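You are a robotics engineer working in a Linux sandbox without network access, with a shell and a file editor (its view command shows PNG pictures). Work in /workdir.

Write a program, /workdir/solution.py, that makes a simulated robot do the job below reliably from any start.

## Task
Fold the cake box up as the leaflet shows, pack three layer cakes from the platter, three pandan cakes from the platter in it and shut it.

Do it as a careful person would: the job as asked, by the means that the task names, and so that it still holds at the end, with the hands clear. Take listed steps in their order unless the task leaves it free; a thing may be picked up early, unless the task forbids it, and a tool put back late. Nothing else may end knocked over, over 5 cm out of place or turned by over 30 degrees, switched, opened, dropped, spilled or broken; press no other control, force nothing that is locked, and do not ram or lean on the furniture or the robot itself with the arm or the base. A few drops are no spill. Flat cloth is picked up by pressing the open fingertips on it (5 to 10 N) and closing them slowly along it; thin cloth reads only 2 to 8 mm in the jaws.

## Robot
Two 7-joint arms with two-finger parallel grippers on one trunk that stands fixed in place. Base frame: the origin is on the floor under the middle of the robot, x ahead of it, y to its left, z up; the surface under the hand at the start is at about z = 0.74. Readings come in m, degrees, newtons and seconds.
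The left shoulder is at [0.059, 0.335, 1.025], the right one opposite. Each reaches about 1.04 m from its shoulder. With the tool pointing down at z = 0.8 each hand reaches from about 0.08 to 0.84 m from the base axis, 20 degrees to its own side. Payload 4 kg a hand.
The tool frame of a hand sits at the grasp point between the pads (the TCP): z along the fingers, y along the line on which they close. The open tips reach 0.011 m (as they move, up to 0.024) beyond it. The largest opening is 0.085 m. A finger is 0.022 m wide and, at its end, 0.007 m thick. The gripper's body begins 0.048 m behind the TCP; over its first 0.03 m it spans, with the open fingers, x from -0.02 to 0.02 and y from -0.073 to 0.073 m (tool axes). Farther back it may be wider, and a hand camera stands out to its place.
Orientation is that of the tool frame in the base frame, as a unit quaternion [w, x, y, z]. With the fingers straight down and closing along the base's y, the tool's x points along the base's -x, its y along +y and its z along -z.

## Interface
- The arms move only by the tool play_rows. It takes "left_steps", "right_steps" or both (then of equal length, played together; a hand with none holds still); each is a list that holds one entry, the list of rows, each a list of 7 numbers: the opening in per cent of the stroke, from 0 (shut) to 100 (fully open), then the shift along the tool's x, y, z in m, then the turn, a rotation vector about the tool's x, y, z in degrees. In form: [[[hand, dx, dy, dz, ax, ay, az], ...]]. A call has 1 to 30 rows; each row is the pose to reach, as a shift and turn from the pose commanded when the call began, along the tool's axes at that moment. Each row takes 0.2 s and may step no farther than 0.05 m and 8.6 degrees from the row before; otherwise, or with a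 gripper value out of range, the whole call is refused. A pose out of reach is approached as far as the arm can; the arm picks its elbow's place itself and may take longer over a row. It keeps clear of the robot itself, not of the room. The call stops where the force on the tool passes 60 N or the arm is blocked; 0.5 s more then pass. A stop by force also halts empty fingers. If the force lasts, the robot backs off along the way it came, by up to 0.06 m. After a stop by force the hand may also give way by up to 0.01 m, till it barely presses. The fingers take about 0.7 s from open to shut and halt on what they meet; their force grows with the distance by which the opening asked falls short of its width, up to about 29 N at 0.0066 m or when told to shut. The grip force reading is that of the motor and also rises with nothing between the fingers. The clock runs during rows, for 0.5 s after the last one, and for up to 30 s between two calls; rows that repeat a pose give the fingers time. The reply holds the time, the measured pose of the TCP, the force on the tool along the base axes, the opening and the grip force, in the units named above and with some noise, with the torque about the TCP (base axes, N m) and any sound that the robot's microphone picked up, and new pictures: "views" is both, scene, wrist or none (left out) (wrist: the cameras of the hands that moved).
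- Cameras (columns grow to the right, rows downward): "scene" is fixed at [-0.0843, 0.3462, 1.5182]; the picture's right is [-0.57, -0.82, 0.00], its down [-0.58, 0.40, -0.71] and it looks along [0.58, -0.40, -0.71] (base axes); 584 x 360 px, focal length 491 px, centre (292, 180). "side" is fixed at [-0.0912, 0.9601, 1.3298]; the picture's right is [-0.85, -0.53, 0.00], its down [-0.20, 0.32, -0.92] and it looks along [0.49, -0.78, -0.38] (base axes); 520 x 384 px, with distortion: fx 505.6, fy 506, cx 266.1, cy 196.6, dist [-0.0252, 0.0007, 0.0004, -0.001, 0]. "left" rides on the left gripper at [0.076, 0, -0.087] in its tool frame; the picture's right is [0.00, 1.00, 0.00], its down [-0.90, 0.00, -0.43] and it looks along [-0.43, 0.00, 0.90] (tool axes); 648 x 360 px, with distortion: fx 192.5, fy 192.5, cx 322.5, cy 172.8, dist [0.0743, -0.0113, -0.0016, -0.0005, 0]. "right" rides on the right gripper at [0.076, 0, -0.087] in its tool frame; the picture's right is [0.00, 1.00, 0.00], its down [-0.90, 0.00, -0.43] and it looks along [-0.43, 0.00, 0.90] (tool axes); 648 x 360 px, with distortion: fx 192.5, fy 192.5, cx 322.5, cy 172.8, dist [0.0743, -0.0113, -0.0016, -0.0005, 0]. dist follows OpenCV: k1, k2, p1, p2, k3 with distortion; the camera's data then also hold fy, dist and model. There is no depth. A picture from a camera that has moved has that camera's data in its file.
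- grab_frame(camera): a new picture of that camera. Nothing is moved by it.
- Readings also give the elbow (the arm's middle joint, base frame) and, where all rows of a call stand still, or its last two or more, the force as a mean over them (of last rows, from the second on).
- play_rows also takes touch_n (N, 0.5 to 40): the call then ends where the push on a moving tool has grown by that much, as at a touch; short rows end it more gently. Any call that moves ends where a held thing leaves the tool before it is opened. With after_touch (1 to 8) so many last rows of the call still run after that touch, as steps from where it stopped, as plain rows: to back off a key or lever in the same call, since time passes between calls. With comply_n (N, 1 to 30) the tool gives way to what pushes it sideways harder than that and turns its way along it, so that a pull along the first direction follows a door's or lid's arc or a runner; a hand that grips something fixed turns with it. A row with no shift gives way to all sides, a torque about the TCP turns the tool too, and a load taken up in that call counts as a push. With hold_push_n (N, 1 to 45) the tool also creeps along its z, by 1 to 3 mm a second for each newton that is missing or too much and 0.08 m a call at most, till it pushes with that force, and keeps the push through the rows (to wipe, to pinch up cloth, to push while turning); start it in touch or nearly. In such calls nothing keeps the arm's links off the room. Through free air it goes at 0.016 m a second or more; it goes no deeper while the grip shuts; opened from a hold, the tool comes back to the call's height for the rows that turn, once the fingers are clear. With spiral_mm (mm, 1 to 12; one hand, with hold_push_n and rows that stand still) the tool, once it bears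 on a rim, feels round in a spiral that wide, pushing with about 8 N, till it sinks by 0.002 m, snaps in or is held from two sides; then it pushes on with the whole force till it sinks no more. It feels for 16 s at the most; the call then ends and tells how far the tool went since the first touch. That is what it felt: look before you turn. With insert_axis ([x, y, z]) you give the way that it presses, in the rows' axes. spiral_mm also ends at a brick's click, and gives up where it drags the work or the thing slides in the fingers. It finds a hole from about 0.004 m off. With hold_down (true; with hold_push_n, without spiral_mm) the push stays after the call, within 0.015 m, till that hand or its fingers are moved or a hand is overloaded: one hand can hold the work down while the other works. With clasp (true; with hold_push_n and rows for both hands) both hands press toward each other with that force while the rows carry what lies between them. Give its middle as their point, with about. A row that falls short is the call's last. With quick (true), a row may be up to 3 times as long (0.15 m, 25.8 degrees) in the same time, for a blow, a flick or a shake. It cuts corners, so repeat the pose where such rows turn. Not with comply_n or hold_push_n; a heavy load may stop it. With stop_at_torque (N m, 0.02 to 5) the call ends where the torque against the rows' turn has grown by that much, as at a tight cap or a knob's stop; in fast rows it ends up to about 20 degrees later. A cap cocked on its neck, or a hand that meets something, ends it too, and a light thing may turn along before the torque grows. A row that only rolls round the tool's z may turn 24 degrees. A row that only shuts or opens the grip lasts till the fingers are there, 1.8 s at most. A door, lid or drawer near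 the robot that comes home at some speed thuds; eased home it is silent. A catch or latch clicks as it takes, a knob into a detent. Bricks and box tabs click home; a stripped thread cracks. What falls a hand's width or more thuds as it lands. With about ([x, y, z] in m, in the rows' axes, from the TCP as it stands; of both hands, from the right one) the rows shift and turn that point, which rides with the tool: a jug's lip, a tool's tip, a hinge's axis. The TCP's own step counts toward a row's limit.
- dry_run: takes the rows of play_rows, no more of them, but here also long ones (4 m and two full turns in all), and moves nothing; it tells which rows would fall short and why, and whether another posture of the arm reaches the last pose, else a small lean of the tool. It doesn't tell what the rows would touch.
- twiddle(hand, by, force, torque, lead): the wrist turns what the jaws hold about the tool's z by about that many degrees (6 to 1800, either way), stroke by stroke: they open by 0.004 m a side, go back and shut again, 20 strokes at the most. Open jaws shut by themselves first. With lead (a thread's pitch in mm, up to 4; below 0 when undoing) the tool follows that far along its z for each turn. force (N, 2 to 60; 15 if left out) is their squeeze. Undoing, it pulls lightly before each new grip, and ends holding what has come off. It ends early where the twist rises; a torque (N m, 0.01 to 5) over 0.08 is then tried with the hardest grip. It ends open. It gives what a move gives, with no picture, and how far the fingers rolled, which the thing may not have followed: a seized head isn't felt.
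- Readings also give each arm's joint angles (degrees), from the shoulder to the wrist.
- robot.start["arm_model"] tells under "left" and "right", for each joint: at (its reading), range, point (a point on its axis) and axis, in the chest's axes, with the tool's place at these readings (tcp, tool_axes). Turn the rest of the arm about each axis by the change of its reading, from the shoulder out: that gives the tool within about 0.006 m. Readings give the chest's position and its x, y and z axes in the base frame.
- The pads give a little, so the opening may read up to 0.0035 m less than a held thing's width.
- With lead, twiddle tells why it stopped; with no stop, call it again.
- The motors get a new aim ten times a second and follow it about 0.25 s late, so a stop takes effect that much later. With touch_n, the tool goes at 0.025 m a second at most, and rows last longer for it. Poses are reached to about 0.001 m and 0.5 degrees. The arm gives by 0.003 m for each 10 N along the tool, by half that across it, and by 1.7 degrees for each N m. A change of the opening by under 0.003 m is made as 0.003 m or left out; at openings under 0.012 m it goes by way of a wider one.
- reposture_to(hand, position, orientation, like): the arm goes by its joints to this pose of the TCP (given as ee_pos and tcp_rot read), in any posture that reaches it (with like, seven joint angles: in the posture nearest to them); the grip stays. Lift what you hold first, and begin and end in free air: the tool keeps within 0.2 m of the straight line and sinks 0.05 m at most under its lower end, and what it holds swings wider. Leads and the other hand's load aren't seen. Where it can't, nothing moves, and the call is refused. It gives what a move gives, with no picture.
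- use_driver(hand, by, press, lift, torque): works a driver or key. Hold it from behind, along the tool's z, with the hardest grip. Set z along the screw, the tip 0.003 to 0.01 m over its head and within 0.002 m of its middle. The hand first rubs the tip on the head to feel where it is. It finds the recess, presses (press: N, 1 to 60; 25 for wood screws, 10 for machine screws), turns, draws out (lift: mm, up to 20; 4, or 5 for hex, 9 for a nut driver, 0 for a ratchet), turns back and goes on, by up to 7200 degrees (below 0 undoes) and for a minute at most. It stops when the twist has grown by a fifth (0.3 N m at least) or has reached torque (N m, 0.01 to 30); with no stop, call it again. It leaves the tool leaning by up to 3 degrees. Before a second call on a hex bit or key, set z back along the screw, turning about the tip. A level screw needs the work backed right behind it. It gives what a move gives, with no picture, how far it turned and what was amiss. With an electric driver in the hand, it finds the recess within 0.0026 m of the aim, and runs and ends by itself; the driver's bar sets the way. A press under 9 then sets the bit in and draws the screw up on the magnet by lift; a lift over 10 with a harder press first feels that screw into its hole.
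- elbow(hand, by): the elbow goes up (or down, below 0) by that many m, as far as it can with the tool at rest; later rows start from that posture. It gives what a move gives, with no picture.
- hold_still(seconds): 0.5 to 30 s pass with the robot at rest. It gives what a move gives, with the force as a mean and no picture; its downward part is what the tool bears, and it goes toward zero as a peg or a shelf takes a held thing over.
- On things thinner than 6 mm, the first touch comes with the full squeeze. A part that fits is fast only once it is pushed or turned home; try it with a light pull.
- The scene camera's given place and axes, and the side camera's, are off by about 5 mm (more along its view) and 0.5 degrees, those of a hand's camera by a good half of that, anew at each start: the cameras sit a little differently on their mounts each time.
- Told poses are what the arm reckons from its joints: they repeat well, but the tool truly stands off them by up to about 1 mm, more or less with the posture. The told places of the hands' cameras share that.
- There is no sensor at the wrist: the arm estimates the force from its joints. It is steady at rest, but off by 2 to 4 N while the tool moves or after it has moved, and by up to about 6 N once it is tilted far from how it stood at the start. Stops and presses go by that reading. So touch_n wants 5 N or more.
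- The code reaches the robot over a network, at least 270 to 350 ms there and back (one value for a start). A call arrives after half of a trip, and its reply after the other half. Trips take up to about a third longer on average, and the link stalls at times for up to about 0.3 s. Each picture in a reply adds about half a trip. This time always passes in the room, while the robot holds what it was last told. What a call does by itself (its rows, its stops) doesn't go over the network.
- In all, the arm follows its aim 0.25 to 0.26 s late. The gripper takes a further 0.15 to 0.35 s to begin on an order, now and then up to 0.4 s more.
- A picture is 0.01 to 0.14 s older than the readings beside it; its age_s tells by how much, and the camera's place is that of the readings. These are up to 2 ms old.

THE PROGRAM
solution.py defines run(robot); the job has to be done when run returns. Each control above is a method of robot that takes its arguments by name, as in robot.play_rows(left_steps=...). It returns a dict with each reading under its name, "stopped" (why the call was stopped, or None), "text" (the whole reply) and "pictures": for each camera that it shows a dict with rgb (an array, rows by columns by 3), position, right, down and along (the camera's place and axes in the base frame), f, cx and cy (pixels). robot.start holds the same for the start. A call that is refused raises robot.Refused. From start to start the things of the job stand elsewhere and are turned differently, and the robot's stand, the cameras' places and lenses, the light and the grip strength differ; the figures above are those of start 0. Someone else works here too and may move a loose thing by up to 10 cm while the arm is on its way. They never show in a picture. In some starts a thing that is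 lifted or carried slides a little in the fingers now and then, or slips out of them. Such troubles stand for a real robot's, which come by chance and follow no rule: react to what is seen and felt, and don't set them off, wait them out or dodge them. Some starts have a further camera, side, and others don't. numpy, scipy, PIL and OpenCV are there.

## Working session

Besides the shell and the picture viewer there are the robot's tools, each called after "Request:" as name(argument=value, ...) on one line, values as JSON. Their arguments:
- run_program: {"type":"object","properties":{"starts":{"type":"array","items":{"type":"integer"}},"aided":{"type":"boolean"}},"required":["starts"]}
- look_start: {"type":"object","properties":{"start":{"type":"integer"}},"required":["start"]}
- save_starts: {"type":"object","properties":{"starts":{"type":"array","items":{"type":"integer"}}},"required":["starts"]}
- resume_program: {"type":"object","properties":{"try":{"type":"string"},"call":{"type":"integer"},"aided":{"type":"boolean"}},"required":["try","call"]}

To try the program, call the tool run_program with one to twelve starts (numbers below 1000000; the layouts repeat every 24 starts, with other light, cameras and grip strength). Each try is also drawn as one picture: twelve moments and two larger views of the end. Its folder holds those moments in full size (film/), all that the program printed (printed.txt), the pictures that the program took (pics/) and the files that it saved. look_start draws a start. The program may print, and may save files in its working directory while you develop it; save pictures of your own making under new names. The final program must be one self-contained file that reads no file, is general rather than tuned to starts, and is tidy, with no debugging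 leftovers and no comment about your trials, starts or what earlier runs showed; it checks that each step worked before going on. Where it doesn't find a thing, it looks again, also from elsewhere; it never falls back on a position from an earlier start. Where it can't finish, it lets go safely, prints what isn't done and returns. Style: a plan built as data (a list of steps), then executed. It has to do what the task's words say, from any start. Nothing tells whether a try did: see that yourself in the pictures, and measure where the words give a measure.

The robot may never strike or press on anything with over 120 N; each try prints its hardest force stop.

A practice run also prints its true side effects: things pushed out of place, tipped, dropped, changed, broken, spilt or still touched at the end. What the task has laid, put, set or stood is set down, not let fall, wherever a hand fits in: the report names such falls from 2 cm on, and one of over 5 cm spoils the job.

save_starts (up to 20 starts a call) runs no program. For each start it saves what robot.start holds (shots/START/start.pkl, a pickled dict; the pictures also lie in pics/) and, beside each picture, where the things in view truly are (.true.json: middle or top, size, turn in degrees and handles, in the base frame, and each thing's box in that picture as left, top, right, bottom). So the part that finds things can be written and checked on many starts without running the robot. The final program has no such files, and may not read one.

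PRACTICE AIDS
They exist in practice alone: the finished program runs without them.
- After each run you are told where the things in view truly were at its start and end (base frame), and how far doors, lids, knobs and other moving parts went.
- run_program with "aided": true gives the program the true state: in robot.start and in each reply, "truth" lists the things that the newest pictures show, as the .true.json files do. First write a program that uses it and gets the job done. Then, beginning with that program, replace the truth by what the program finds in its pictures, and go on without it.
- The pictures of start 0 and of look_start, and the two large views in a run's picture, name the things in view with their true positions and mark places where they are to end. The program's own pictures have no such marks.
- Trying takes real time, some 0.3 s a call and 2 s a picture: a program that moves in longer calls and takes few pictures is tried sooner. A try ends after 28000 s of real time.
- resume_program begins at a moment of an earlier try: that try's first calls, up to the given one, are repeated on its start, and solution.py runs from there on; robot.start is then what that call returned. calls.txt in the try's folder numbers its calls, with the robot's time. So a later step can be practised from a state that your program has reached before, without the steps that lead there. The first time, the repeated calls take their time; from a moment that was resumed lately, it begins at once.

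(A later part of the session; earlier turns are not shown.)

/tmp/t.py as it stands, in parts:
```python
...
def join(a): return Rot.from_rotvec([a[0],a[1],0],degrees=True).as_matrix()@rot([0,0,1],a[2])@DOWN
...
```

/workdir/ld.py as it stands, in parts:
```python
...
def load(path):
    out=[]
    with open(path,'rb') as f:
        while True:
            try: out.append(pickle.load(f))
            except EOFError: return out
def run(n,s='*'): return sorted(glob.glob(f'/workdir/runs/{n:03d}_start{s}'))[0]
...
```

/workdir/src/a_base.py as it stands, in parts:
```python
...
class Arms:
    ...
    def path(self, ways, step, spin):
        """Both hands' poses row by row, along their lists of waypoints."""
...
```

```bash
cd /workdir; cat src/d_plan.py; cat src/b_truth.py; cat src/z_dev.py; cat mk.sh
```

```text
# ---------------------------------------------------------------- the job

class Job:
    """What is known of the things on the table, and the moves that all steps share."""

    def __init__(self, robot):
        self.arms = Arms(robot)
        self.eyes = Eyes(self.arms)
        self.box = None
        self.angles = {}
        self.platter = None
        self.cakes = []

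    def clear_y(self, x, half_width):
        """The least y of the platter within a strip of the table."""
        rim = self.platter[np.abs(self.platter[:, 0] - x) < half_width]
        return rim[:, 1].min() if len(rim) else np.inf

    def flat_place(self):
        x, y = FLAT_PLACE
        return Frame(x, min(y, self.clear_y(x, 0.05) - 0.228, self.clear_y(x, 0.16) - 0.2), 180)

    def tray_place(self, x):
        return Frame(x, min(0.0, self.clear_y(x, 0.11) - 0.093), 180)

    def park(self):
        """Lift both hands off the work and take them to where they see the whole box."""
        arms = self.arms
        arms.go(**{h: raised(aim, max(0, 130 - (aim.p[2] - TABLE) * 1000)) for h, aim in arms.aim.items()})
        arms.travel(left=self.box.pose((25, -150, 235), cam=(1, 0)), right=self.box.pose((-25, 185, 235), cam=(-1, 0)))
        arms.tidy_elbows()

    def look(self):
        self.park()
        self.box, self.angles = self.eyes.box(self.box, self.angles)
        self.cakes = self.eyes.cakes(self)

    def approach(self, poses):
        """Take the hands to poses(box) and return the box once it is seen to lie there still."""
        goals = poses(self.box)
        self.arms.travel(**goals)
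        self.check_box(goals)
        return self.box

    def check_box(self, hands):
        if self.eyes.glance(self.box, hands).off(self.box)[0] > 6:
            raise Trouble('the box has been moved')

    def in_box(self, cake):
        x, y, _ = self.box.local(cake.at.origin)
        return abs(x) < 90 and abs(y) < 76

    def seated(self, cake):
        x, y, _ = self.box.local(cake.at.origin)
        return any(seat.kind == cake.kind and np.hypot(x - seat.x, y - seat.y) < 12 for seat in SEATS)

    def loose_cake(self, kind):
        """The next cake to pack: one that lies astray in the box, else the nearest one."""
        loose = [c for c in self.cakes if c.kind == kind and not self.seated(c)]
        if not loose:
            raise Trouble(f'no {kind} cake is in sight')
        return min(loose, key=lambda c: c.at.off(self.box)[0])

    def cake_near(self, cake):
        """The same cake in a new picture."""
        self.cakes = self.eyes.cakes(self, fresh=True)
        loose = [c for c in self.cakes if c.kind == cake.kind and not self.seated(c)]
        if not loose:
            raise Trouble(f'the {cake.kind} cake is gone')
        return min(loose, key=lambda c: c.at.off(cake.at)[0])

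    def obstacles(self, cake):
        """Points on the outlines of the tray and of all other cakes."""
        angles = np.arange(0, 360, 4)
        ring = np.stack([cos(angles), sin(angles), 0 * angles], 1)
        square = ring / np.abs(ring).max(1, keepdims=True)
        return np.vstack([self.box.point(square * (90, 70, 0))]
                         + [c.at.point((square if c.kind == 'layer' else ring) * (*CAKE_SIZE[c.kind], 0) / 2)
                            for c in self.cakes if c is not cake])

    def check_grip(self):
        if self.arms.reply['left_gripper_force'] < 0.45:
            raise Trouble('no cake is felt between the jaws')

    def pinch(self, pose):
        """Shut the left hand on the finished front wall."""
        self.arms.go(feel=True, left=pose)
        self.arms.go(left=[pose._replace(width=0)] * 4)
        if not 7 < self.arms.measured('left').width < 12.5:
            self.arms.go(left=[pose] * 4)
            raise Trouble('the front wall is not between the jaws')


def lies_at(place, job):
    distance, angle = job.box.off(place(job))
    return distance < 9 and angle < 3


def stands(panel, least, job):
    return job.angles[panel] >= least


def front_locked(job):
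    return job.angles['front wall'] > 84 and job.angles['inner wall'] > 168


def taken(seat, job):
    return any(c.kind == seat.kind and np.hypot(*(job.box.local(c.at.origin)[:2] - (seat.x, seat.y))) < 12 for c in job.cakes)


def lid_shut(job):
    return job.angles['back wall'] > 80 and job.angles['back wall'] + job.angles['lid'] > 175


Step = namedtuple('Step', 'name act done tries', defaults=(3,))


def panel_steps(edge, least):
    return [Step(f'raise the {edge.panel}', partial(raise_edge, edge), partial(stands, edge.panel, 18), 4),
            Step(f'fold the {edge.panel}', partial(fold_edge, edge), partial(stands, edge.panel, least))]


def ear_step(side, end):
    panel = f"{'right' if side > 0 else 'left'} {'back' if end > 0 else 'front'} ear"
    return Step(f'fold the {panel} in', partial(fold_ear, side, end), partial(stands, panel, 78))


def tray_step(x):
    return Step('move the tray', partial(slide_tray, x), partial(lies_at, lambda job: job.tray_place(x)))


PLAN = [
    Step('lay the blank ready', slide_blank, partial(lies_at, Job.flat_place), 5),
    *panel_steps(RIGHT_SIDE, 78),
    *panel_steps(LEFT_SIDE, 78),
    ear_step(1, 1), ear_step(-1, 1), ear_step(1, -1), ear_step(-1, -1),
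    Step('raise the inner wall', partial(raise_edge, INNER_WALL), partial(stands, 'inner wall', 15), 4),
    Step('roll the wall top', roll_front, partial(stands, 'inner wall', 75)),
    Step('raise the front wall', partial(raise_edge, FRONT_WALL), partial(stands, 'front wall', 17), 4),
    Step('lock the front wall', lock_front, front_locked),
    tray_step(NEAR_WING_X),
    *panel_steps(RIGHT_WING, 87),
    tray_step(LID_WORK_X),
    *panel_steps(LEFT_WING, 87),
    *panel_steps(FLAP, 55),
    Step('lift the lid', lift_lid, partial(stands, 'back wall', 28)),
    *[Step(f'pack {seat.kind} cake {n % 3 + 1}', partial(pack_cake, seat), partial(taken, seat), 5) for n, seat in enumerate(SEATS)],
    Step('shut the lid', shut_lid, lid_shut),
]


def carry_out(step, job):
    """Work at a step until it is seen to be done."""
    for attempt in range(step.tries):
        if step.done(job):
            return True
        try:
            step.act(job, attempt)
        except Trouble as trouble:
            print(f'{step.name}: {trouble}')
        job.look()
    return step.done(job)


def run(robot):
    job = Job(robot)
    job.eyes.survey(job)
    job.look()
    for number, step in enumerate(PLAN):
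        if not carry_out(step, job):
            print('Not done:', '; '.join(s.name for s in PLAN[number:]))
            return

NAMES={'right lid wing':'right wing','left lid wing':'left wing','lid flap':'flap'}
class Eyes:
    def __init__(s,arms): s.arms=arms; s.T={}
    def grab(s):
        pics={}
        for h in HANDS:
            r=s.arms.robot.grab_frame(camera=h); pics[h]=r['pictures'][h]; s.take(r); s.last=r
        return pics
    def take(s,r):
        for t in r.get('truth') or []: s.T[NAMES.get(t['name'][9:],t['name'][9:]) if 'now' in t else t['name']]=t
    def survey(s,job):
        s.take(s.arms.robot.start)
        L,R=Frame(0.45,0.17,180).pose((0,0,300)),Frame(0.45,-0.2,180).pose((0,0,300))
        s.arms.unwind('right',R); s.arms.unwind('left',L); s.arms.go(left=L,right=R); s.grab()
        t=s.T['platter']; F=Frame(*t['centre'][:2],t['yaw']); k=np.linspace(-1,1,40)
        job.platter=np.array([F.point((75*a,120*b,0)) for u in k for a,b in((u,1),(u,-1),(1,u),(-1,u))])
        job.box,job.angles=s.state()
        if not FROM: s.arms.travel(left=job.box.pose((0,-150,235),cam=(0,1)),right=job.box.pose((0,200,235),cam=(0,-1))); s.grab()
    def state(s):
        b=s.T['cake box']; A={n:0. for n in SHORT}; A.update({n:SPY.T[k] for n,k in SHORT.items() if k in SPY.T}); A['inner wall']+=A['wall top']
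        F=Frame(*b['centre'][:2],b['yaw'])
        if 'lid' in s.T:
            y,z=F.local(s.T['lid']['centre'])[1:]; w=np.arange(0,100,0.5); l=s.T['lid']['now']
            A['back wall']=w[np.argmin(np.hypot(76.5+48.8*cos(w)+71*cos(w+l)-y,1.5+48.8*sin(w)+71*sin(w+l)-z))]
        return F,A
    def cakes(s,job,fresh=False):
        if fresh: s.last=s.arms.robot.grab_frame(camera='left')
        return [Cake(t['name'][:-5],Frame(*t['centre'][:2],t['yaw']),(t['foot_top_z'][0]-TABLE)*1000) for t in s.last['truth'] if t['name'].endswith(' cake')]
    def glance(s,box,hands):
        for h in hands: s.take(s.arms.robot.grab_frame(camera=h))
        return s.state()[0]
    def box(s,box,angles):
        s.pics=s.grab(); return s.state()

# ======== development only
import sys,pickle,os
SHORT={'front wall':'FW','wall top':'TOP','inner wall':'IW','right side':'RS','left side':'LS','right front ear':'RFE','left front ear':'LFE','right back ear':'RBE','left back ear':'LBE','back wall':'BW','lid':'LID','right wing':'RW','left wing':'LW','flap':'FL'}
_N={'right lid wing':'right wing','left lid wing':'left wing','lid flap':'flap'}
class Spy:
    def __init__(s,robot):
        s.r=robot; s.start=robot.start; s.Refused=getattr(robot,'Refused',Exception); s.n=0; s.A={}; s.job=None; s.f=open('log.txt','w'); s.T={}; s.pics=[]; s.step=''; s.P={}
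        if 'arm_model' not in s.start: s.start=dict(s.start,arm_model=MODEL0)
    def say(s,*a): print(*a,file=s.f,flush=True)
    def __getattr__(s,name):
        def call(**k):
            r=getattr(s.r,name)(**k); s.n+=1
            fr=sys._getframe(1)
            while fr.f_back and isinstance(fr.f_locals.get('self'),Arms): fr=fr.f_back
            A={}
            for t in r.get('truth') or []:
                if 'now' in t: A[SHORT[_N.get(t['name'][9:],t['name'][9:])]]=t['now']
                if t['name']=='cake box': s.T['box']=t
            for i,t in enumerate(t for t in r.get('truth') or [] if 'now' not in t and 'inside' not in t['name'] and t['name']!='cake box'):
                old=s.P.setdefault(t['name'],[]); c=np.array(t['centre'])
                if old and len(old)>=(3 if t['name'].endswith(' cake') else 1) and min(np.linalg.norm(c-o) for o in old)>0.006:
                    if not(t['name'].endswith(' cake') and fr.f_code.co_name in('pack_cake','glance') and np.linalg.norm(c-r.get('left_ee_pos',c))<0.04): s.say(s.n,'MOVED',t['name'],c,'tilt',t['tilt'])
                if not old or min(np.linalg.norm(c-o) for o in old)>0.006: old.append(c)
            ch=' '.join(f'{n}={v:.0f}' for n,v in A.items() if abs(v-s.A.get(n,0))>1.2); s.A.update({n:v for n,v in A.items() if abs(v-s.A.get(n,0))>1.2}); s.T.update(A)
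            B=s.job.box if s.job and s.job.box else Frame(0,0,0); b=s.T.get('box'); o=''
            if b and name!='grab_frame': o='(%.0f %.0f %.0f %.0f t%d)'%(*B.local(b['centre']),wrap(b['yaw']-B.yaw),b['tilt'])
            F=' '.join(h[0]+','.join('%.0f'%v for v in np.array(r[h+'_wrist_force'])@B.R) for h in HANDS if h+'_wrist_force' in r and np.linalg.norm(r[h+'_wrist_force'])>4.5)
            for t in r.get('truth') or []:
                if t['name'].endswith(' cake') and fr.f_code.co_name in('pack_cake',) and np.hypot(*(np.array(t['centre'])-r['left_ee_pos'])[:2])<0.025: F+=' cake%s t%d'%(np.round((np.array(t['centre'])-r['left_ee_pos'])*1000),t['tilt'])
            if fr.f_code.co_name=='pack_cake': F+=' w%.1f g%.1f'%(r['left_width']*1000,r['left_gripper_force'])
            snd=[l for l in r['text'].split('\n') if 'heard' in l or 'short' in l]
            if name!='grab_frame':
                pickle.dump((s.n,{k:v for k,v in r.items() if k!='pictures'}),open('log.pkl','ab'))
                if fr.f_code.co_name not in('park',) or ch or F or snd or r['stopped'] or name!='play_rows': s.say(s.n,f'{fr.f_code.co_name}:{fr.f_lineno}'+('' if name=='play_rows' else ' '+name),ch,o,F,*snd,r['stopped'] or '')
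            else:
                cam=k['camera']; p=dict(r['pictures'][cam]); p['rgb']=cv2.imencode('.png',p['rgb'])[1]
                pickle.dump(dict(n=s.n,cam=cam,pic=p,step=getattr(s,'step',''),who=fr.f_code.co_name,truth=r.get('truth'),all=dict(s.T),aim=dict((h,tuple(a)) for h,a in s.job.arms.aim.items())),open('views.pkl','ab'))
                if ch: s.say(s.n,'  ',ch)
            return r
        return call
_run=run; _carry=carry_out; _Job=Job; SPY=None
class Job(_Job):
    def __init__(s,robot): _Job.__init__(s,robot); SPY.job=s
def carry_out(step,job):
    SPY.step=step.name; SPY.say('##',step.name)
    def act(job,attempt,f=step.act): SPY.say(SPY.n,'TRY',attempt); return f(job,attempt)
    ok=_carry(step._replace(act=act),job); SPY.say('   ->',ok,'%.3f %.3f %.1f'%(job.box.x,job.box.y,job.box.yaw%360),' '.join(f'{SHORT[n]}={v:.0f}' for n,v in job.angles.items() if abs(v)>2),'elb',np.round(job.arms.reply['right_elbow'],2)); return ok
def run(robot):
    global SPY,PLAN
    SPY=Spy(robot); names=[s.name for s in PLAN]
    PLAN=PLAN[names.index(FROM) if FROM else 0:names.index(UPTO)+1 if UPTO else None]
    try: _run(SPY)
    except Trouble as e: print('TROUBLE',e)
MODEL0={'left': {'at': [-5.81, 19.54, -24.33, 84.35, 8.13, 77.94, 160.97], 'range': [[-175.0, 175.0], [-126.0, 126.0], [-175.0, 175.0], [2.0, 145.0], [-175.0, 175.0], [-117.0, 117.0], [-175.0, 175.0]], 'point': [[0.06, 0.33, -0.1284], [0.0595, 0.3353, 0.0], [0.1288, 0.3488, 0.1983], [0.197, 0.3499, 0.3974], [0.3878, 0.2776, 0.3544], [0.4856, 0.2437, 0.3321], [0.4853, 0.2437, 0.1646]], 'axis': [[0.0, 0.0, -1.0], [-0.1012, 0.9949, 0.0], [0.3328, 0.0339, 0.9424], [0.2941, 0.9458, -0.1378], [0.9244, -0.3181, -0.2106], [0.3255, 0.9455, 0.0004], [-0.0014, 0.001, -1.0]], 'slides': [False, False, False, False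, False, False, False], 'tcp': [0.4851, 0.2438, 0.0226], 'tool_axes': [[-1.0, -0.0006, 0.0014], [-0.0006, 1.0, 0.001], [-0.0014, 0.001, -1.0]]}, 'right': {'at': [-1.26, 19.53, -39.86, 81.61, 12.49, 83.22, 141.71], 'range': [[-175.0, 175.0], [-126.0, 126.0], [-175.0, 175.0], [2.0, 145.0], [-175.0, 175.0], [-117.0, 117.0], [-175.0, 175.0]], 'point': [[0.06, -0.33, -0.1284], [0.0599, -0.3354, 0.0], [0.1301, -0.3433, 0.1983], [0.1966, -0.3399, 0.3979], [0.3551, -0.2063, 0.375], [0.4374, -0.1408, 0.3627], [0.4376, -0.1405, 0.1953]], 'axis': [[0.0, 0.0, 1.0], [0.022, 0.9998, 0.0], [-0.3342, 0.0074, -0.9425], [-0.587, 0.7807, 0.2143], [-0.7783, -0.6171, 0.1163], [-0.6213, 0.7836, -0.0005], [-0.0017, -0.0006, 1.0]], 'slides': [False, False, False, False, False, False, False], 'tcp': [0.4378, -0.1404, 0.0532], 'tool_axes': [[-1.0, -0.0021, -0.0017], [-0.0021, 1.0, 0.0006], [0.0017, 0.0006, -1.0]]}}
#!/bin/bash
# usage: mk.sh eyes FROM UPTO
cd /workdir; cat src/a_base.py src/b_$1.py src/c_steps.py src/d_plan.py src/z_dev.py > solution.py; echo "FROM='$2'; UPTO='$3'" >> solution.py
```

```bash
cd /workdir; cat lg.sh; cat ld.py; cat sm.py; ls runs | tail -12; ./lg.sh 056 2 | sed -n '/## shut the lid/,$p' | cut -c1-200
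```

```text
#!/bin/bash
# lg.sh run start : log without quiet lines
cd /workdir; R=$(ls -d runs/$(printf %03d $1)_start${2:-*} | tail -1); cat $R/printed.txt | tail -8 | cut -c1-200; cut -c1-170 $R/log.txt | grep -vE '^[0-9]+ \S+ +\(-?[01] -?[01] -?[0-9]+ -?[01] t0\) *$'
import pickle,glob,cv2
def load(path):
    out=[]
    with open(path,'rb') as f:
        while True:
            try: out.append(pickle.load(f))
            except EOFError: return out
def run(n,s='*'): return sorted(glob.glob(f'/workdir/runs/{n:03d}_start{s}'))[0]
def views(n,s='*'):
    V=load(run(n,s)+'/views.pkl')
    for v in V: v['pic']['rgb']=cv2.imdecode(v['pic']['rgb'],1)
    return V
"""short summary of a batch: per start the steps that took more than one attempt and what was odd"""
import sys,glob,re
for R in sorted(glob.glob(f'/workdir/runs/{int(sys.argv[1]):03d}_*'),key=lambda p:int(p.split('start')[-1])):
    if sys.argv[2:] and R.split('start')[-1] not in sys.argv[2:]: continue
    print('==',R.split('/')[-1]); print(''.join('  > '+l[:150]+'\n' for l in open(R+'/printed.txt').read().split('\n')[-9:] if l),end='')
    try: T=open(R+'/log.txt').read()
    except FileNotFoundError: continue
    last=''
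    for blk in ('start\n'+T).split('## '):
        L=blk.strip().split('\n'); tries=sum(1 for l in L if re.match(r'\d+ TRY',l)); last=L[-1] if '->' in L[-1] else last
        odd=[l[:150] for l in L if ('stopped' in l and 'left the tool' not in l) or 'short' in l or 'thud' in l or ' elbow' in l or 'MOVED' in l or 'ERR' in l]
        if tries>1+('blank' in L[0]) or odd: print(f'  {L[0]} x{tries}'+''.join('\n     '+o for o in odd[:4]))
    print(last[:150])
054_start0
055_start0
055_start21
055_start8
056_start12
056_start17
056_start18
056_start2
056_start21
056_start3
056_start5
056_start8ls: cannot access 'runs/046_start2': No such file or directory
cat: /printed.txt: No such file or directory
cut: /log.txt: No such file or directory
```

```bash
cd /workdir; for s in 5 8 17 18; do echo == $s; ./lg.sh 056 $s | sed -n '/## shut the lid/,$p' | cut -c1-170; done
```

```text
== 5
== 8
== 17
== 18ls: cannot access 'runs/046_start5': No such file or directory
cat: /printed.txt: No such file or directory
cut: /log.txt: No such file or directory
ls: cannot access 'runs/046_start8': No such file or directory
cat: /printed.txt: No such file or directory
cut: /log.txt: No such file or directory
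ls: cannot access 'runs/046_start17': No such file or directory
cat: /printed.txt: No such file or directory
cut: /log.txt: No such file or directory
ls: cannot access 'runs/046_start18': No such file or directory
cat: /printed.txt: No such file or directory
cut: /log.txt: No such file or directory
```

```bash
cd /workdir; ./lg.sh 56 2 | sed -n '/## shut the lid/,$p' | cut -c1-200; for s in 5 8 17 18; do echo == $s; ./lg.sh 56 $s | sed -n '/## shut the lid/,$p' | cut -c1-170; done
```

```text
## shut the lid
431 TRY 0
436 shut_lid:645 LID=64 BW=90 (0 -1 1 0 t0)  
437 shut_lid:648  (-1 -2 1 0 t0)  
438 shut_lid:649 LID=61 (0 -5 1 0 t0)  
439 shut_lid:650 FL=91 (0 -5 1 0 t0)  
440 shut_lid:652 FL=117 LID=73 (0 -6 1 0 t0) r0,2,4 
441 shut_lid:653 FL=96 LID=80 (0 -6 1 0 t0)  
442 shut_lid:654 FL=92 LID=88 (0 -6 1 0 t0)  
443 MOVED layer cake [ 0.433 -0.02   0.754] tilt 0
443 MOVED layer cake [ 0.486 -0.021  0.754] tilt 0
443 MOVED layer cake [ 0.38  -0.02   0.754] tilt 0
443 MOVED pandan cake [ 0.465 -0.064  0.754] tilt 0
443 MOVED pandan cake [ 0.403 -0.063  0.754] tilt 0
443 MOVED pandan cake [0.434 0.02  0.754] tilt 0
443 shut_lid:655 BW=87 LID=86 LBE=89 (0 -8 1 1 t0)  
444 park:686 LID=58 FL=68 BW=70 (-1 -8 1 1 t0)  
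445 park:687 LID=48 (-1 -8 1 1 t0)  
447 TRY 1
452 MOVED layer cake [ 0.437 -0.011  0.754] tilt 0
452 MOVED layer cake [ 0.49  -0.011  0.754] tilt 0
452 MOVED layer cake [ 0.383 -0.012  0.754] tilt 0
452 MOVED pandan cake [ 0.469 -0.053  0.754] tilt 0
452 MOVED pandan cake [ 0.407 -0.054  0.754] tilt 0
452 MOVED pandan cake [0.437 0.03  0.754] tilt 0
452 shut_lid:645 LID=59 (-3 -9 2 1 t0) l-2,-5,0 r1,6,2 stopped in row 29 (right hand): the force on the tool passed its limit at 71 N (the readings are from after the sto
453 park:686 LW=89 RW=89 (-3 -10 1 1 t0)  
454 park:687 LID=48 (-3 -10 1 1 t0)  
456 TRY 2
461 MOVED layer cake [ 0.44  -0.003  0.754] tilt 0
461 MOVED layer cake [ 0.493 -0.002  0.754] tilt 0
461 MOVED layer cake [ 0.387 -0.004  0.754] tilt 0
461 MOVED pandan cake [ 0.473 -0.04   0.754] tilt 0
461 MOVED pandan cake [ 0.411 -0.042  0.754] tilt 0
461 MOVED pandan cake [0.44  0.038 0.754] tilt 0
461 MOVED platter [0.459 0.153 0.746] tilt 0
461 shut_lid:645 IW=93 LID=59 (-4 -7 1 1 t0)  stopped in row 29 (right hand): the force on the tool passed its limit at 74 N (the readings are from after the stop); the c
462 park:686 LW=88 (-4 -8 1 1 t0)  
463 park:687 LID=48 RW=88 (-4 -8 1 1 t0)  
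   -> False 0.442 0.000 182.0 FW=89 TOP=86 IW=179 RS=89 LS=89 RFE=90 LFE=90 RBE=89 LBE=89 BW=51 LID=48 RW=88 LW=87 FL=68 elb [ 0.19 -0.28  1.42]
== 5
## shut the lid
453 TRY 0
458 shut_lid:645 LID=64 BW=90 (0 0 1 0 t0)  
460 MOVED layer cake [0.384 0.011 0.754] tilt 0
460 shut_lid:649 LID=61 (1 -7 1 0 t0)  
461 shut_lid:650 FL=94 LID=62 (1 -7 1 0 t0)  
462 shut_lid:652 FL=118 BW=89 LID=74 (1 -7 1 0 t0) r0,3,6 
463 shut_lid:653 BW=90 FL=97 LID=79 (1 -7 1 0 t0)  stopped in row 6 (right hand): the held thing left the tool; the commanded pose is now the measured one
464 shut_lid:653  (1 -7 1 0 t0)  
465 MOVED pandan cake [0.436 0.053 0.754] tilt 0
465 shut_lid:654 FL=90 LID=90 (1 -7 1 0 t0)  
466 MOVED layer cake [0.487 0.012 0.754] tilt 0
466 MOVED layer cake [0.436 0.012 0.754] tilt 0
466 MOVED pandan cake [ 0.467 -0.03   0.754] tilt 0
466 MOVED pandan cake [ 0.405 -0.029  0.754] tilt 0
466 shut_lid:655 BW=87 LID=88 LBE=89 RBE=89 (1 -9 1 0 t0)  
470 TRY 1
477 MOVED layer cake [0.485 0.029 0.754] tilt 0
477 MOVED layer cake [0.435 0.026 0.754] tilt 0
477 MOVED layer cake [0.383 0.024 0.754] tilt 0
477 MOVED pandan cake [ 0.468 -0.015  0.754] tilt 0
477 MOVED pandan cake [ 0.406 -0.017  0.754] tilt 0
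477 MOVED pandan cake [0.432 0.068 0.754] tilt 0
477 shut_lid:649 FL=70 BW=84 LID=68 (1 -14 1 3 t0)  
478 shut_lid:650 FL=96 (1 -12 1 3 t0)  
479 MOVED layer cake [0.486 0.023 0.754] tilt 0
479 shut_lid:652 FL=117 BW=86 LID=78 (1 -9 1 1 t0) l-0,-4,0 r-1,4,7 
480 shut_lid:653 FL=92 LID=83 (1 -9 1 1 t0) r-0,-0,5 
481 shut_lid:654 BW=88 LID=94 FL=86 (1 -9 1 1 t0)  
482 shut_lid:655  (1 -9 1 1 t0)  
   -> True 0.434 0.025 181.0 FW=89 TOP=87 IW=179 RS=90 LS=90 RFE=90 LFE=90 RBE=89 LBE=89 BW=88 LID=94 RW=92 LW=92 FL=86 elb [ 0.2  -0.3   1.42]
== 8
## shut the lid
435 TRY 0
440 shut_lid:645 LID=64 BW=90 (0 0 1 0 t0)  
442 MOVED pandan cake [0.437 0.05  0.754] tilt 0
442 shut_lid:649 LID=62 (-0 -6 1 0 t0)  
443 shut_lid:650 FL=92 (-0 -6 1 0 t0)  
444 shut_lid:652 FL=118 BW=89 LID=74 (-0 -6 1 0 t0) r-1,7,8 
445 shut_lid:653 BW=90 FL=97 LID=77 (-0 -6 1 0 t0) r-1,3,7 
446 MOVED layer cake [0.49  0.008 0.754] tilt 0
446 shut_lid:654 FL=92 LID=88 (-0 -7 1 0 t0) r-2,3,6 
447 MOVED layer cake [0.438 0.01  0.754] tilt 0
447 MOVED layer cake [0.385 0.009 0.754] tilt 0
447 MOVED pandan cake [ 0.468 -0.032  0.754] tilt 0
447 MOVED pandan cake [ 0.406 -0.031  0.754] tilt 0
447 shut_lid:655 BW=87 LID=86 (-0 -9 1 0 t0)  
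451 TRY 1
458 MOVED layer cake [0.492 0.022 0.754] tilt 0
458 MOVED layer cake [0.439 0.021 0.754] tilt 0
458 MOVED layer cake [0.387 0.021 0.754] tilt 0
458 MOVED pandan cake [ 0.471 -0.02   0.754] tilt 0
458 MOVED pandan cake [ 0.408 -0.02   0.754] tilt 0
458 MOVED pandan cake [0.439 0.065 0.754] tilt 0
458 shut_lid:649 FL=68 BW=85 LID=66 (-2 -12 1 1 t0)  
459 shut_lid:650 FL=92 LID=69 RBE=89 (-2 -11 1 1 t0)  
460 shut_lid:652 FL=116 LID=78 (-2 -9 1 0 t0) r-1,2,4 
461 shut_lid:653 BW=87 FL=92 LID=84 (-2 -9 1 0 t0) r1,-1,5 
462 shut_lid:654 LID=94 FL=86 (-2 -8 1 0 t0)  
463 shut_lid:655  (-2 -8 1 0 t0)  
   -> True 0.439 0.022 180.0 FW=89 TOP=87 IW=179 RS=90 LS=90 RFE=90 LFE=90 RBE=89 LBE=89 BW=88 LID=94 RW=92 LW=92 FL=86 elb [ 0.2  -0.3   1.42]
== 17
## shut the lid
452 TRY 0
457 shut_lid:645 LID=62 BW=90 (0 -1 1 0 t0)  
458 shut_lid:648 LID=64 (0 -2 1 0 t0)  
459 MOVED layer cake [ 0.484 -0.151  0.754] tilt 0
459 MOVED layer cake [ 0.432 -0.151  0.754] tilt 0
459 MOVED pandan cake [ 0.433 -0.108  0.754] tilt 0
459 shut_lid:649 LID=60 (0 -6 1 0 t0)  
460 shut_lid:650 FL=92 (0 -6 1 0 t0)  
461 MOVED layer cake [ 0.381 -0.148  0.754] tilt 0
461 MOVED pandan cake [ 0.464 -0.192  0.754] tilt 0
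461 MOVED pandan cake [ 0.401 -0.192  0.754] tilt 0
461 shut_lid:652 FL=118 LID=73 (0 -7 1 0 t0) r1,4,6 
462 shut_lid:653 BW=88 FL=94 LID=81 (0 -8 1 0 t0)  
463 shut_lid:654 FL=89 LID=91 LBE=89 (0 -8 1 0 t0) r-1,-3,4 
464 shut_lid:655  (0 -8 1 0 t0)  
   -> True 0.431 -0.145 179.0 FW=89 TOP=87 IW=179 RS=90 LS=90 RFE=90 LFE=90 RBE=89 LBE=89 BW=88 LID=91 RW=91 LW=92 FL=89 elb [ 0.16 -0.34  1.43]
== 18
## shut the lid
447 TRY 0
452 shut_lid:645 LID=64 BW=90 (0 0 1 0 t0)  
454 MOVED pandan cake [ 0.437 -0.053  0.754] tilt 0
454 shut_lid:649 LID=62 (0 -6 1 0 t0)  
455 shut_lid:650 FL=93 (0 -6 1 0 t0)  
456 shut_lid:652 FL=117 BW=89 LID=74 (0 -7 1 0 t0) l-2,-5,-0 r-1,3,4 
457 MOVED layer cake [ 0.436 -0.094  0.754] tilt 0
457 MOVED layer cake [ 0.384 -0.094  0.754] tilt 0
457 shut_lid:653 BW=90 FL=96 LID=79 (0 -7 1 0 t0)  stopped in row 7 (right hand): the held thing left the tool; the commanded pose is now the measured one
458 shut_lid:653  (0 -7 1 0 t0)  
459 shut_lid:654 BW=88 LID=92 FL=88 (0 -7 1 0 t0)  
460 MOVED layer cake [ 0.489 -0.095  0.754] tilt 0
460 MOVED pandan cake [ 0.406 -0.134  0.754] tilt 0
460 shut_lid:655 LBE=90 (0 -8 1 0 t0)  
461 MOVED pandan cake [ 0.468 -0.134  0.754] tilt 0
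   -> True 0.438 -0.090 179.0 FW=89 TOP=87 IW=179 RS=90 LS=90 RFE=90 LFE=90 RBE=90 LBE=90 BW=88 LID=92 RW=92 LW=93 FL=87 elb [ 0.17 -0.34  1.43]
```

```bash
cd /workdir; ls runs/056_start2 runs/056_start2/film runs/056_start2/pics | head -60; tail -30 runs/056_start2/calls.txt | cut -c1-200
```

```text
runs/056_start2:
calls.txt
film
film.png
log.pkl
log.txt
pics
printed.txt
solution.py
views.pkl

runs/056_start2/film:
00_0s.png
01_38s.png
02_64s.png
03_102s.png
04_152s.png
05_219s.png
06_278s.png
07_390s.png
08_542s.png
09_714s.png
10_793s.png
11_907s.png

runs/056_start2/pics:
000_left.json
000_left.png
000_right.json
000_right.png
000_scene.json
000_scene.png
000_side.json
000_side.png
005_left.json
005_left.png
006_right.json
006_right.png
009_left.json
009_left.png
010_right.json
010_right.png
014_left.json
014_left.png
015_right.json
015_right.png
017_left.json
017_left.png
018_right.json
018_right.png
027_left.json
027_left.png
028_right.json
028_right.png
030_left.json
030_left.png
031_right.json
031_right.png
049_left.json
049_left.png
436 846.0 s play_rows
437 848.2 s play_rows
438 851.1 s play_rows
439 852.5 s play_rows
440 855.7 s play_rows
441 857.7 s play_rows
442 859.1 s play_rows
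443 860.1 s play_rows
444 861.5 s play_rows
445 865.7 s play_rows
446 866.0 s grab_frame
447 866.4 s grab_frame
448 870.8 s play_rows
449 871.1 s grab_frame
450 871.5 s grab_frame
451 873.9 s play_rows
452 880.4 s play_rows
453 881.6 s play_rows
454 886.0 s play_rows
455 886.3 s grab_frame
456 886.7 s grab_frame
457 891.1 s play_rows
458 891.3 s grab_frame
459 891.8 s grab_frame
460 894.1 s play_rows
461 900.6 s play_rows
462 901.8 s play_rows
463 906.0 s play_rows
464 906.3 s grab_frame
465 906.8 s grab_frame
```

```bash
cd /workdir; cat > /tmp/sl.py <<'E'
import sys; sys.path.insert(0,'/workdir')
from ld import *
import numpy as np
N={'back wall':'BW','lid':'LID','lid flap':'FL','right lid wing':'RW','left lid wing':'LW','right side':'RS','left side':'LS','right back ear':'RBE','left back ear':'LBE','front wall':'FW'}
for n,s,a,b in ((56,2,436,445),(56,5,458,482),(56,18,452,462)):
    L=load(run(n,s)+'/log.pkl'); print(n,s)
    for k,r in L:
        if a<=k<=b:
            T={t['name']:t for t in r['truth']}
            print(k,'%.1f'%r['clock'],' '.join(f"{N[x[9:]]}={t['now']}" for x,t in T.items() if x[9:] in N), T['cake box']['centre'] if 'cake box' in T else '',np.round(r['right_wrist_force'],1),r.get('heard'))
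E
python3 /tmp/sl.py
```

```text
56 2
436 846.0 LID=63.5 FW=89.4 FL=67.0 BW=90.5 [0.434, -0.025, 0.741] [0.  0.9 0.9] None
437 848.2 FW=89.4 LID=63.8 FL=66.9 BW=90.5 [0.435, -0.024, 0.741] [-0.1  0.3  0.3] None
438 851.1 FL=66.9 LID=61.1 BW=90.5 RBE=90.2 LBE=91.2 FW=89.4 [0.434, -0.021, 0.741] [ 0.8 -0.5  1.1] None
439 852.5 FL=91.1 BW=90.1 LID=61.9 RBE=90.2 FW=89.4 LBE=91.2 [0.434, -0.021, 0.741] [ 0.8 -1.   0.5] None
440 855.7 FL=116.7 BW=90.3 FW=89.4 LID=72.8 RBE=90.3 LBE=91.2 [0.434, -0.02, 0.741] [-0.1 -2.4  4.4] None
441 857.7 BW=89.8 FL=96.1 FW=89.4 LID=79.9 RBE=90.3 LBE=91.2 [0.434, -0.02, 0.741] [-1.1  0.2  3.1] None
442 859.1 BW=90.3 FL=91.7 FW=89.4 LID=88.3 RBE=90.2 LBE=91.2 [0.434, -0.02, 0.741] [0.  0.5 2.4] None
443 860.1 BW=86.9 FL=91.2 FW=89.4 LID=86.3 RBE=89.4 LBE=89.4 [0.434, -0.018, 0.741] [ 0.5 -0.4 -2.9] None
444 861.5 LID=57.7 FL=67.7 RW=91.7 LW=92.1 FW=89.4 BW=70.5 [0.435, -0.018, 0.741] [ 1.  -0.5 -1.4] None
445 865.7 FL=67.6 LID=47.8 LW=92.1 RW=91.6 FW=89.4 [0.435, -0.018, 0.741] [-0.6  0.7  0.3] None
56 5
458 907.5 LID=64.2 FW=89.4 FL=67.7 BW=90.5 [0.436, 0.007, 0.741] [0.7 1.  1.5] None
459 909.8 FW=89.4 LID=65.0 FL=67.7 BW=90.5 [0.436, 0.008, 0.741] [0.7 2.4 2.2] None
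460 912.1 FL=67.7 LID=61.0 BW=90.5 RBE=90.7 LBE=91.0 FW=89.4 [0.435, 0.014, 0.741] [ 0.1  1.1 -0.3] None
461 913.6 FL=94.1 LID=62.3 BW=89.8 FW=89.4 LBE=91.0 RBE=90.7 [0.435, 0.014, 0.741] [ 0.3  0.1 -1.2] None
462 916.9 FL=117.5 BW=88.9 FW=89.4 LID=74.0 LBE=91.0 RBE=90.7 [0.435, 0.014, 0.741] [-0.4 -3.   5.9] None
463 919.7 BW=90.3 FL=96.7 FW=89.4 LID=79.0 LBE=91.0 RBE=90.7 [0.435, 0.014, 0.741] [-0.3 -0.9  0.8] None
464 920.7 BW=90.3 FL=96.8 FW=89.4 LID=79.0 LBE=91.0 RBE=90.7 [0.435, 0.014, 0.741] [-0.2 -0.7  2.7] None
465 922.2 BW=89.7 FL=90.4 FW=89.4 LID=89.6 LBE=91.0 RBE=90.7 [0.435, 0.014, 0.741] [ 0.2 -0.4  3.2] None
466 923.4 BW=87.0 FL=90.6 FW=89.4 LID=87.5 LBE=89.4 RBE=89.4 [0.435, 0.016, 0.741] [-0.2  0.3 -1.4] None
467 924.6 FL=90.7 LID=87.5 BW=87.0 FW=89.4 LBE=89.4 RBE=89.4 [0.435, 0.016, 0.741] [ 0.2  0.8 -1.7] None
468 928.3 FL=90.7 FW=89.4 LID=87.5 BW=87.0 [0.435, 0.016, 0.741] [ 1.3  0.4 -2.5] None
471 933.6 FL=90.7 FW=89.4 LID=87.5 [0.435, 0.016, 0.741] [ 0.1  1.1 -0.9] None
474 937.1 FW=89.4 FL=90.7 LID=87.4 RW=92.3 [0.435, 0.016, 0.741] [ 0.  -0.7 -1.1] None
475 944.0 FW=89.4 FL=90.7 LID=87.4 BW=87.0 [0.435, 0.016, 0.741] [0.2 1.6 0.2] None
476 946.3 FW=89.4 FL=90.7 LID=87.4 BW=87.0 [0.435, 0.016, 0.741] [ 0.5 -0.6 -0.4] None
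477 949.4 FL=70.5 BW=83.9 LID=67.6 RBE=89.2 LBE=89.2 FW=89.4 [0.434, 0.03, 0.741] [-0.1 -0.3 -0.2] None
478 950.8 FL=96.4 BW=84.0 LID=68.4 RBE=89.2 FW=89.4 LBE=89.2 [0.434, 0.028, 0.741] [-0.2 -0.6 -0.1] None
479 954.1 FL=116.9 BW=85.8 FW=89.4 LID=77.9 RBE=89.3 LBE=89.3 [0.434, 0.025, 0.741] [ 1.2 -3.6  6.9] None
480 956.1 BW=86.5 FL=92.1 FW=89.4 LID=83.1 RBE=89.4 LBE=89.4 [0.434, 0.025, 0.741] [0.2 0.1 5. ] None
481 957.8 BW=87.5 FW=89.4 LID=94.3 FL=85.5 RBE=89.4 LBE=89.4 [0.434, 0.025, 0.741] [-0.5  0.8  3.1] None
482 959.0 BW=87.5 FW=89.4 FL=85.5 LID=94.3 RBE=89.4 LBE=89.4 [0.434, 0.025, 0.741] [ 0.2  0.7 -2.3] None
56 18
452 908.2 LID=63.6 FW=89.4 FL=67.4 BW=90.5 [0.438, -0.098, 0.741] [0.9 0.  3. ] None
453 910.6 FW=89.4 LID=64.6 FL=67.4 BW=90.5 [0.438, -0.098, 0.741] [ 1.4 -1.7  2.3] None
454 913.0 FL=67.4 BW=90.5 LID=61.9 RBE=90.9 LBE=91.6 FW=89.4 [0.438, -0.092, 0.741] [0.4 2.1 0.9] None
455 914.5 FL=92.9 BW=89.9 LID=63.0 RBE=90.9 LBE=91.6 FW=89.4 [0.438, -0.092, 0.741] [0.2 1.  0.3] None
456 917.8 FL=117.3 BW=88.6 FW=89.4 LID=74.4 RBE=90.9 LBE=91.6 [0.438, -0.091, 0.741] [ 1.3 -3.4  4. ] None
457 920.6 BW=89.9 FL=96.3 FW=89.4 LID=79.4 RBE=90.9 LBE=91.6 [0.438, -0.091, 0.741] [1.7 0.5 0.6] None
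458 921.7 BW=89.9 FL=95.9 FW=89.4 LID=80.6 RBE=90.9 LBE=91.6 [0.438, -0.091, 0.741] [-0.4  2.4  2.7] None
459 923.2 BW=87.8 FW=89.4 LID=92.2 FL=87.5 LBE=91.6 RBE=90.9 [0.438, -0.091, 0.741] [-0.5  0.5  4.4] None
460 924.3 BW=87.5 FW=89.4 FL=87.2 LID=92.4 RBE=90.4 LBE=90.4 [0.438, -0.09, 0.741] [ 2.3  1.1 -1.9] None
461 925.6 LID=92.3 FL=87.3 BW=87.5 FW=89.4 LBE=90.1 RBE=90.1 [0.438, -0.09, 0.741] [ 2.2 -0.1  0.2] None
462 929.2 FL=87.3 FW=89.4 LID=92.3 BW=87.5 [0.438, -0.09, 0.741] [ 0.1  0.7 -1.4] None
```

View /workdir/runs/056_start8/film/11_907s.png

```text
The path /workdir/runs/056_start8/film/11_907s.png does not exist. Please provide a valid path.
```

```bash
cd /workdir; ./lg.sh 56 3 | sed -n '/## pack pandan cake 2/,$p' | cut -c1-150 | head -50; for s in 2 3 5 8 17 18; do echo == $s; grep -E 'pack_cake:6(07|10|1[0-9])' runs/056_start$s/log.txt | grep -oE 'w[0-9.]+ g[0-9.]+' | awk '{if (substr($1,2)+0<40 && substr($1,2)+0 >0) printf "%s/%s ", $1,$2}'; echo; done; grep -n "def pack_cake" runs/056_start3/solution.py
```

```text
## pack pandan cake 2
416 TRY 0
417 pack_cake:604  (0 0 1 0 t0)  cake[   0.   -1. -105.] t0 w54.4 g0.1 
418 pack_cake:605  (0 0 1 0 t0)  cake[  1.  -1. -50.] t0 w54.4 g0.1 
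420 pack_cake:610  (0 0 1 0 t0)  cake[  1.  -0. -50.] t0 w54.4 g0.1 
421 pack_cake:611  (0 0 1 0 t0)  cake[  1.  -1. -17.] t0 w54.4 g0.1 
422 pack_cake:612  (0 0 1 0 t0)  cake[ -0.   0. -21.] t0 w35.3 g17.3 
423 pack_cake:613  (0 0 1 0 t0)  cake[ -0.   0. -24.] t1 w36.3 g1.0 stopped in row 1 (left hand): the held thing left the tool; the commanded pose is 
424 pack_cake:613  (0 0 1 0 t0)  cake[  0.  -0. -24.] t1 w36.3 g1.0 
425 pack_cake:616  (0 0 1 0 t0)  cake[  0.   0. -23.] t1 w36.3 g0.9 
427 pack_cake:619  (0 0 1 0 t0)  cake[  1.  -0. -22.] t0 w36.3 g2.0 
428 pack_cake:620  (0 0 1 0 t0)  cake[  1.   0. -21.] t0 w45.1 g0.0 
429 pack_cake:621  (0 0 1 0 t0)  cake[  0.   0. -83.] t0 w45.1 g0.0 
   -> True 0.436 0.008 180.0 FW=89 TOP=88 IW=179 RS=90 LS=90 RFE=90 LFE=90 RBE=90 LBE=90 BW=34 RW=92 LW=92 FL=68 elb [ 0.19 -0.3   1.42]
## pack pandan cake 3
433 TRY 0
434 pack_cake:604  (0 0 1 0 t0)  cake[   0.   -0. -105.] t0 w54.4 g0.1 
435 pack_cake:605  (0 0 1 0 t0)  cake[ -0.   0. -50.] t0 w54.4 g0.1 
437 pack_cake:610  (0 0 1 0 t0)  cake[ -0.   0. -51.] t0 w54.4 g0.0 
438 pack_cake:611  (0 0 1 0 t0)  cake[  0.   0. -18.] t0 w54.4 g0.0 
439 pack_cake:612  (0 0 1 0 t0)  cake[  0.   0. -21.] t0 w35.7 g12.4 
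440 pack_cake:613  (0 0 1 0 t0)  cake[ -0.   0. -37.] t0 w36.3 g0.0 stopped in row 2 (left hand): the held thing left the tool; the commanded pose is 
441 pack_cake:613  (0 0 1 0 t0)  cake[ -0.  -0. -83.] t0 w36.3 g0.0 
445 TRY 1
446 pack_cake:604  (0 0 1 0 t0)  cake[   0.   -0. -105.] t0 w54.0 g0.3 
447 pack_cake:605  (0 0 1 0 t0)  cake[  1.   0. -50.] t0 w54.0 g0.0 
449 pack_cake:610  (0 0 1 0 t0)  cake[  1.  -0. -50.] t0 w54.0 g0.1 
450 pack_cake:611  (0 0 1 0 t0)  cake[  1.  -0. -18.] t0 w54.0 g0.0 
451 pack_cake:612  (0 0 1 0 t0)  cake[  0.  -0. -21.] t0 w35.9 g0.0 stopped in row 3 (left hand): the held thing left the tool; the commanded pose is 
452 pack_cake:612  (0 0 1 0 t0)  cake[  0.  -0. -21.] t0 w36.3 g0.2 
453 pack_cake:613  (0 0 1 0 t0)  cake[ -1.   0. -22.] t0 w36.3 g0.3 
454 MOVED pandan cake [0.492 0.303 0.849] tilt 0
455 MOVED pandan cake [0.411 0.159 0.976] tilt 0
457 TRY 2
458 MOVED pandan cake [0.417 0.174 0.754] tilt 81
458 pack_cake:604  (0 0 1 0 t0)  cake[   6.   15. -107.] t81 w53.6 g0.1 heard: thud 
459 pack_cake:605  (0 0 1 0 t0)  cake[  7.  15. -51.] t81 w53.6 g0.1 
461 pack_cake:604  (0 0 1 0 t0)  cake[  -1.    0. -107.] t81 w53.6 g0.2 
462 pack_cake:605  (0 0 1 0 t0)  cake[  0.  -0. -51.] t81 w53.6 g0.1 
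464 pack_cake:610  (0 0 1 0 t0)  cake[  0.  -0. -52.] t81 w53.6 g0.1 
465 pack_cake:611  (0 0 1 0 t0)  cake[  0.  -0. -11.] t81 w53.6 g0.1 stopped in row 2 (left hand): the force on the tool changed by as much as was ask
469 TRY 3
470 pack_cake:604  (0 0 1 0 t0)  cake[  -0.   -0. -106.] t81 w53.6 g0.1 
471 pack_cake:605  (0 0 1 0 t0)  cake[  0.   1. -50.] t81 w53.6 g0.0 
473 pack_cake:610  (0 0 1 0 t0)  cake[ -0.   0. -51.] t81 w53.6 g0.1 
474 pack_cake:611  (0 0 1 0 t0)  cake[  1.   0. -11.] t81 w53.6 g0.6 stopped in row 2 (left hand): the force on the tool changed by as much as was ask
478 TRY 4
479 pack_cake:604  (0 0 1 0 t0)  cake[  -1.   -1. -106.] t81 w54.4 g0.0 
480 pack_cake:605  (0 0 1 0 t0)  cake[ -1.  -0. -51.] t81 w54.4 g0.0 
482 pack_cake:610  (0 0 1 0 t0)  cake[ -1.  -1. -51.] t81 w54.4 g0.0 
== 2
w26.9/g0.4 w27.2/g1.9 w27.2/g2.4 w27.2/g3.4 w27.2/g2.4 w27.2/g2.5 w27.2/g2.4 w27.2/g2.1 w26.9/g3.1 w26.9/g3.0 w26.9/g3.3 w26.9/g2.6 w37.1/g2.1 w36.8/g2.0 w36.8/g2.0 w36.8/g2.2 w37.1/g2.4 w37.1/g1.1 w37.1/g1.9 w37.1/g1.9 w37.1/g2.3 w37.1/g2.1 w37.1/g2.1 w37.1/g2.2 
== 3
w26.9/g3.0 w26.9/g2.8 w26.9/g2.4 w26.9/g2.9 w26.9/g3.2 w26.0/g4.8 w26.0/g4.1 w26.0/g3.6 w26.0/g4.3 w26.0/g3.8 w26.9/g2.5 w26.9/g2.8 w26.9/g3.2 w26.9/g3.2 w26.9/g2.7 w36.3/g2.4 w36.3/g1.6 w36.3/g2.0 w36.3/g1.7 w35.3/g17.3 w36.3/g1.0 w36.3/g1.0 w36.3/g0.9 w36.3/g2.0 w35.7/g12.4 w36.3/g0.0 w36.3/g0.0 w35.9/g0.0 w36.3/g0.2 w36.3/g0.3 
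== 5
w27.2/g3.0 w28.4/g6.7 w26.8/g3.4 w26.8/g3.6 w27.2/g3.9 w27.2/g3.2 w27.2/g2.8 w27.2/g2.7 w26.8/g2.9 w26.8/g2.8 w26.8/g2.8 w26.8/g2.9 w37.3/g2.1 w37.3/g1.9 w37.3/g2.0 w37.3/g1.6 w37.3/g2.0 w37.3/g1.5 w37.3/g2.2 w37.3/g1.6 w36.7/g2.2 w36.7/g2.0 w36.7/g1.8 w36.7/g2.1 
== 8
w27.2/g3.1 w27.2/g2.6 w27.2/g3.1 w27.2/g2.9 w27.2/g2.8 w27.2/g2.9 w27.2/g3.1 w27.2/g3.1 w27.2/g3.1 w27.2/g2.6 w27.2/g3.2 w27.2/g2.8 w37.3/g1.6 w36.7/g2.1 w36.7/g1.8 w36.7/g1.5 w37.3/g2.9 w36.7/g2.1 w36.7/g2.4 w36.7/g2.3 w37.6/g2.3 w37.3/g1.4 w37.3/g1.4 w37.3/g1.5 
== 17
w27.6/g3.8 w27.3/g2.8 w27.3/g2.7 w27.3/g2.8 w27.3/g4.3 w27.3/g2.9 w27.3/g3.9 w27.3/g3.1 w26.8/g3.6 w27.3/g3.3 w27.3/g3.5 w27.3/g3.5 w37.2/g2.7 w37.2/g2.5 w37.2/g2.2 w37.2/g2.3 w35.9/g3.0 w35.9/g2.2 w35.9/g2.9 w35.9/g2.4 w37.2/g2.3 w37.2/g2.1 w37.2/g1.7 w37.2/g2.2 
== 18
w27.4/g2.7 w27.4/g3.0 w27.4/g2.5 w27.4/g2.1 w27.0/g3.2 w27.0/g2.5 w27.0/g3.6 w27.0/g3.4 w27.0/g3.0 w27.4/g2.3 w27.4/g2.9 w27.4/g2.5 w27.4/g2.4 w27.4/g2.5 w36.9/g2.6 w36.9/g1.8 w36.9/g1.7 w36.9/g2.2 w36.9/g1.9 w36.9/g3.0 w36.9/g2.7 w36.9/g1.7 w36.9/g1.4 w36.9/g1.7 w36.9/g1.7 w36.9/g2.2 w36.9/g1.7 
598:def pack_cake(seat, job, attempt):
```

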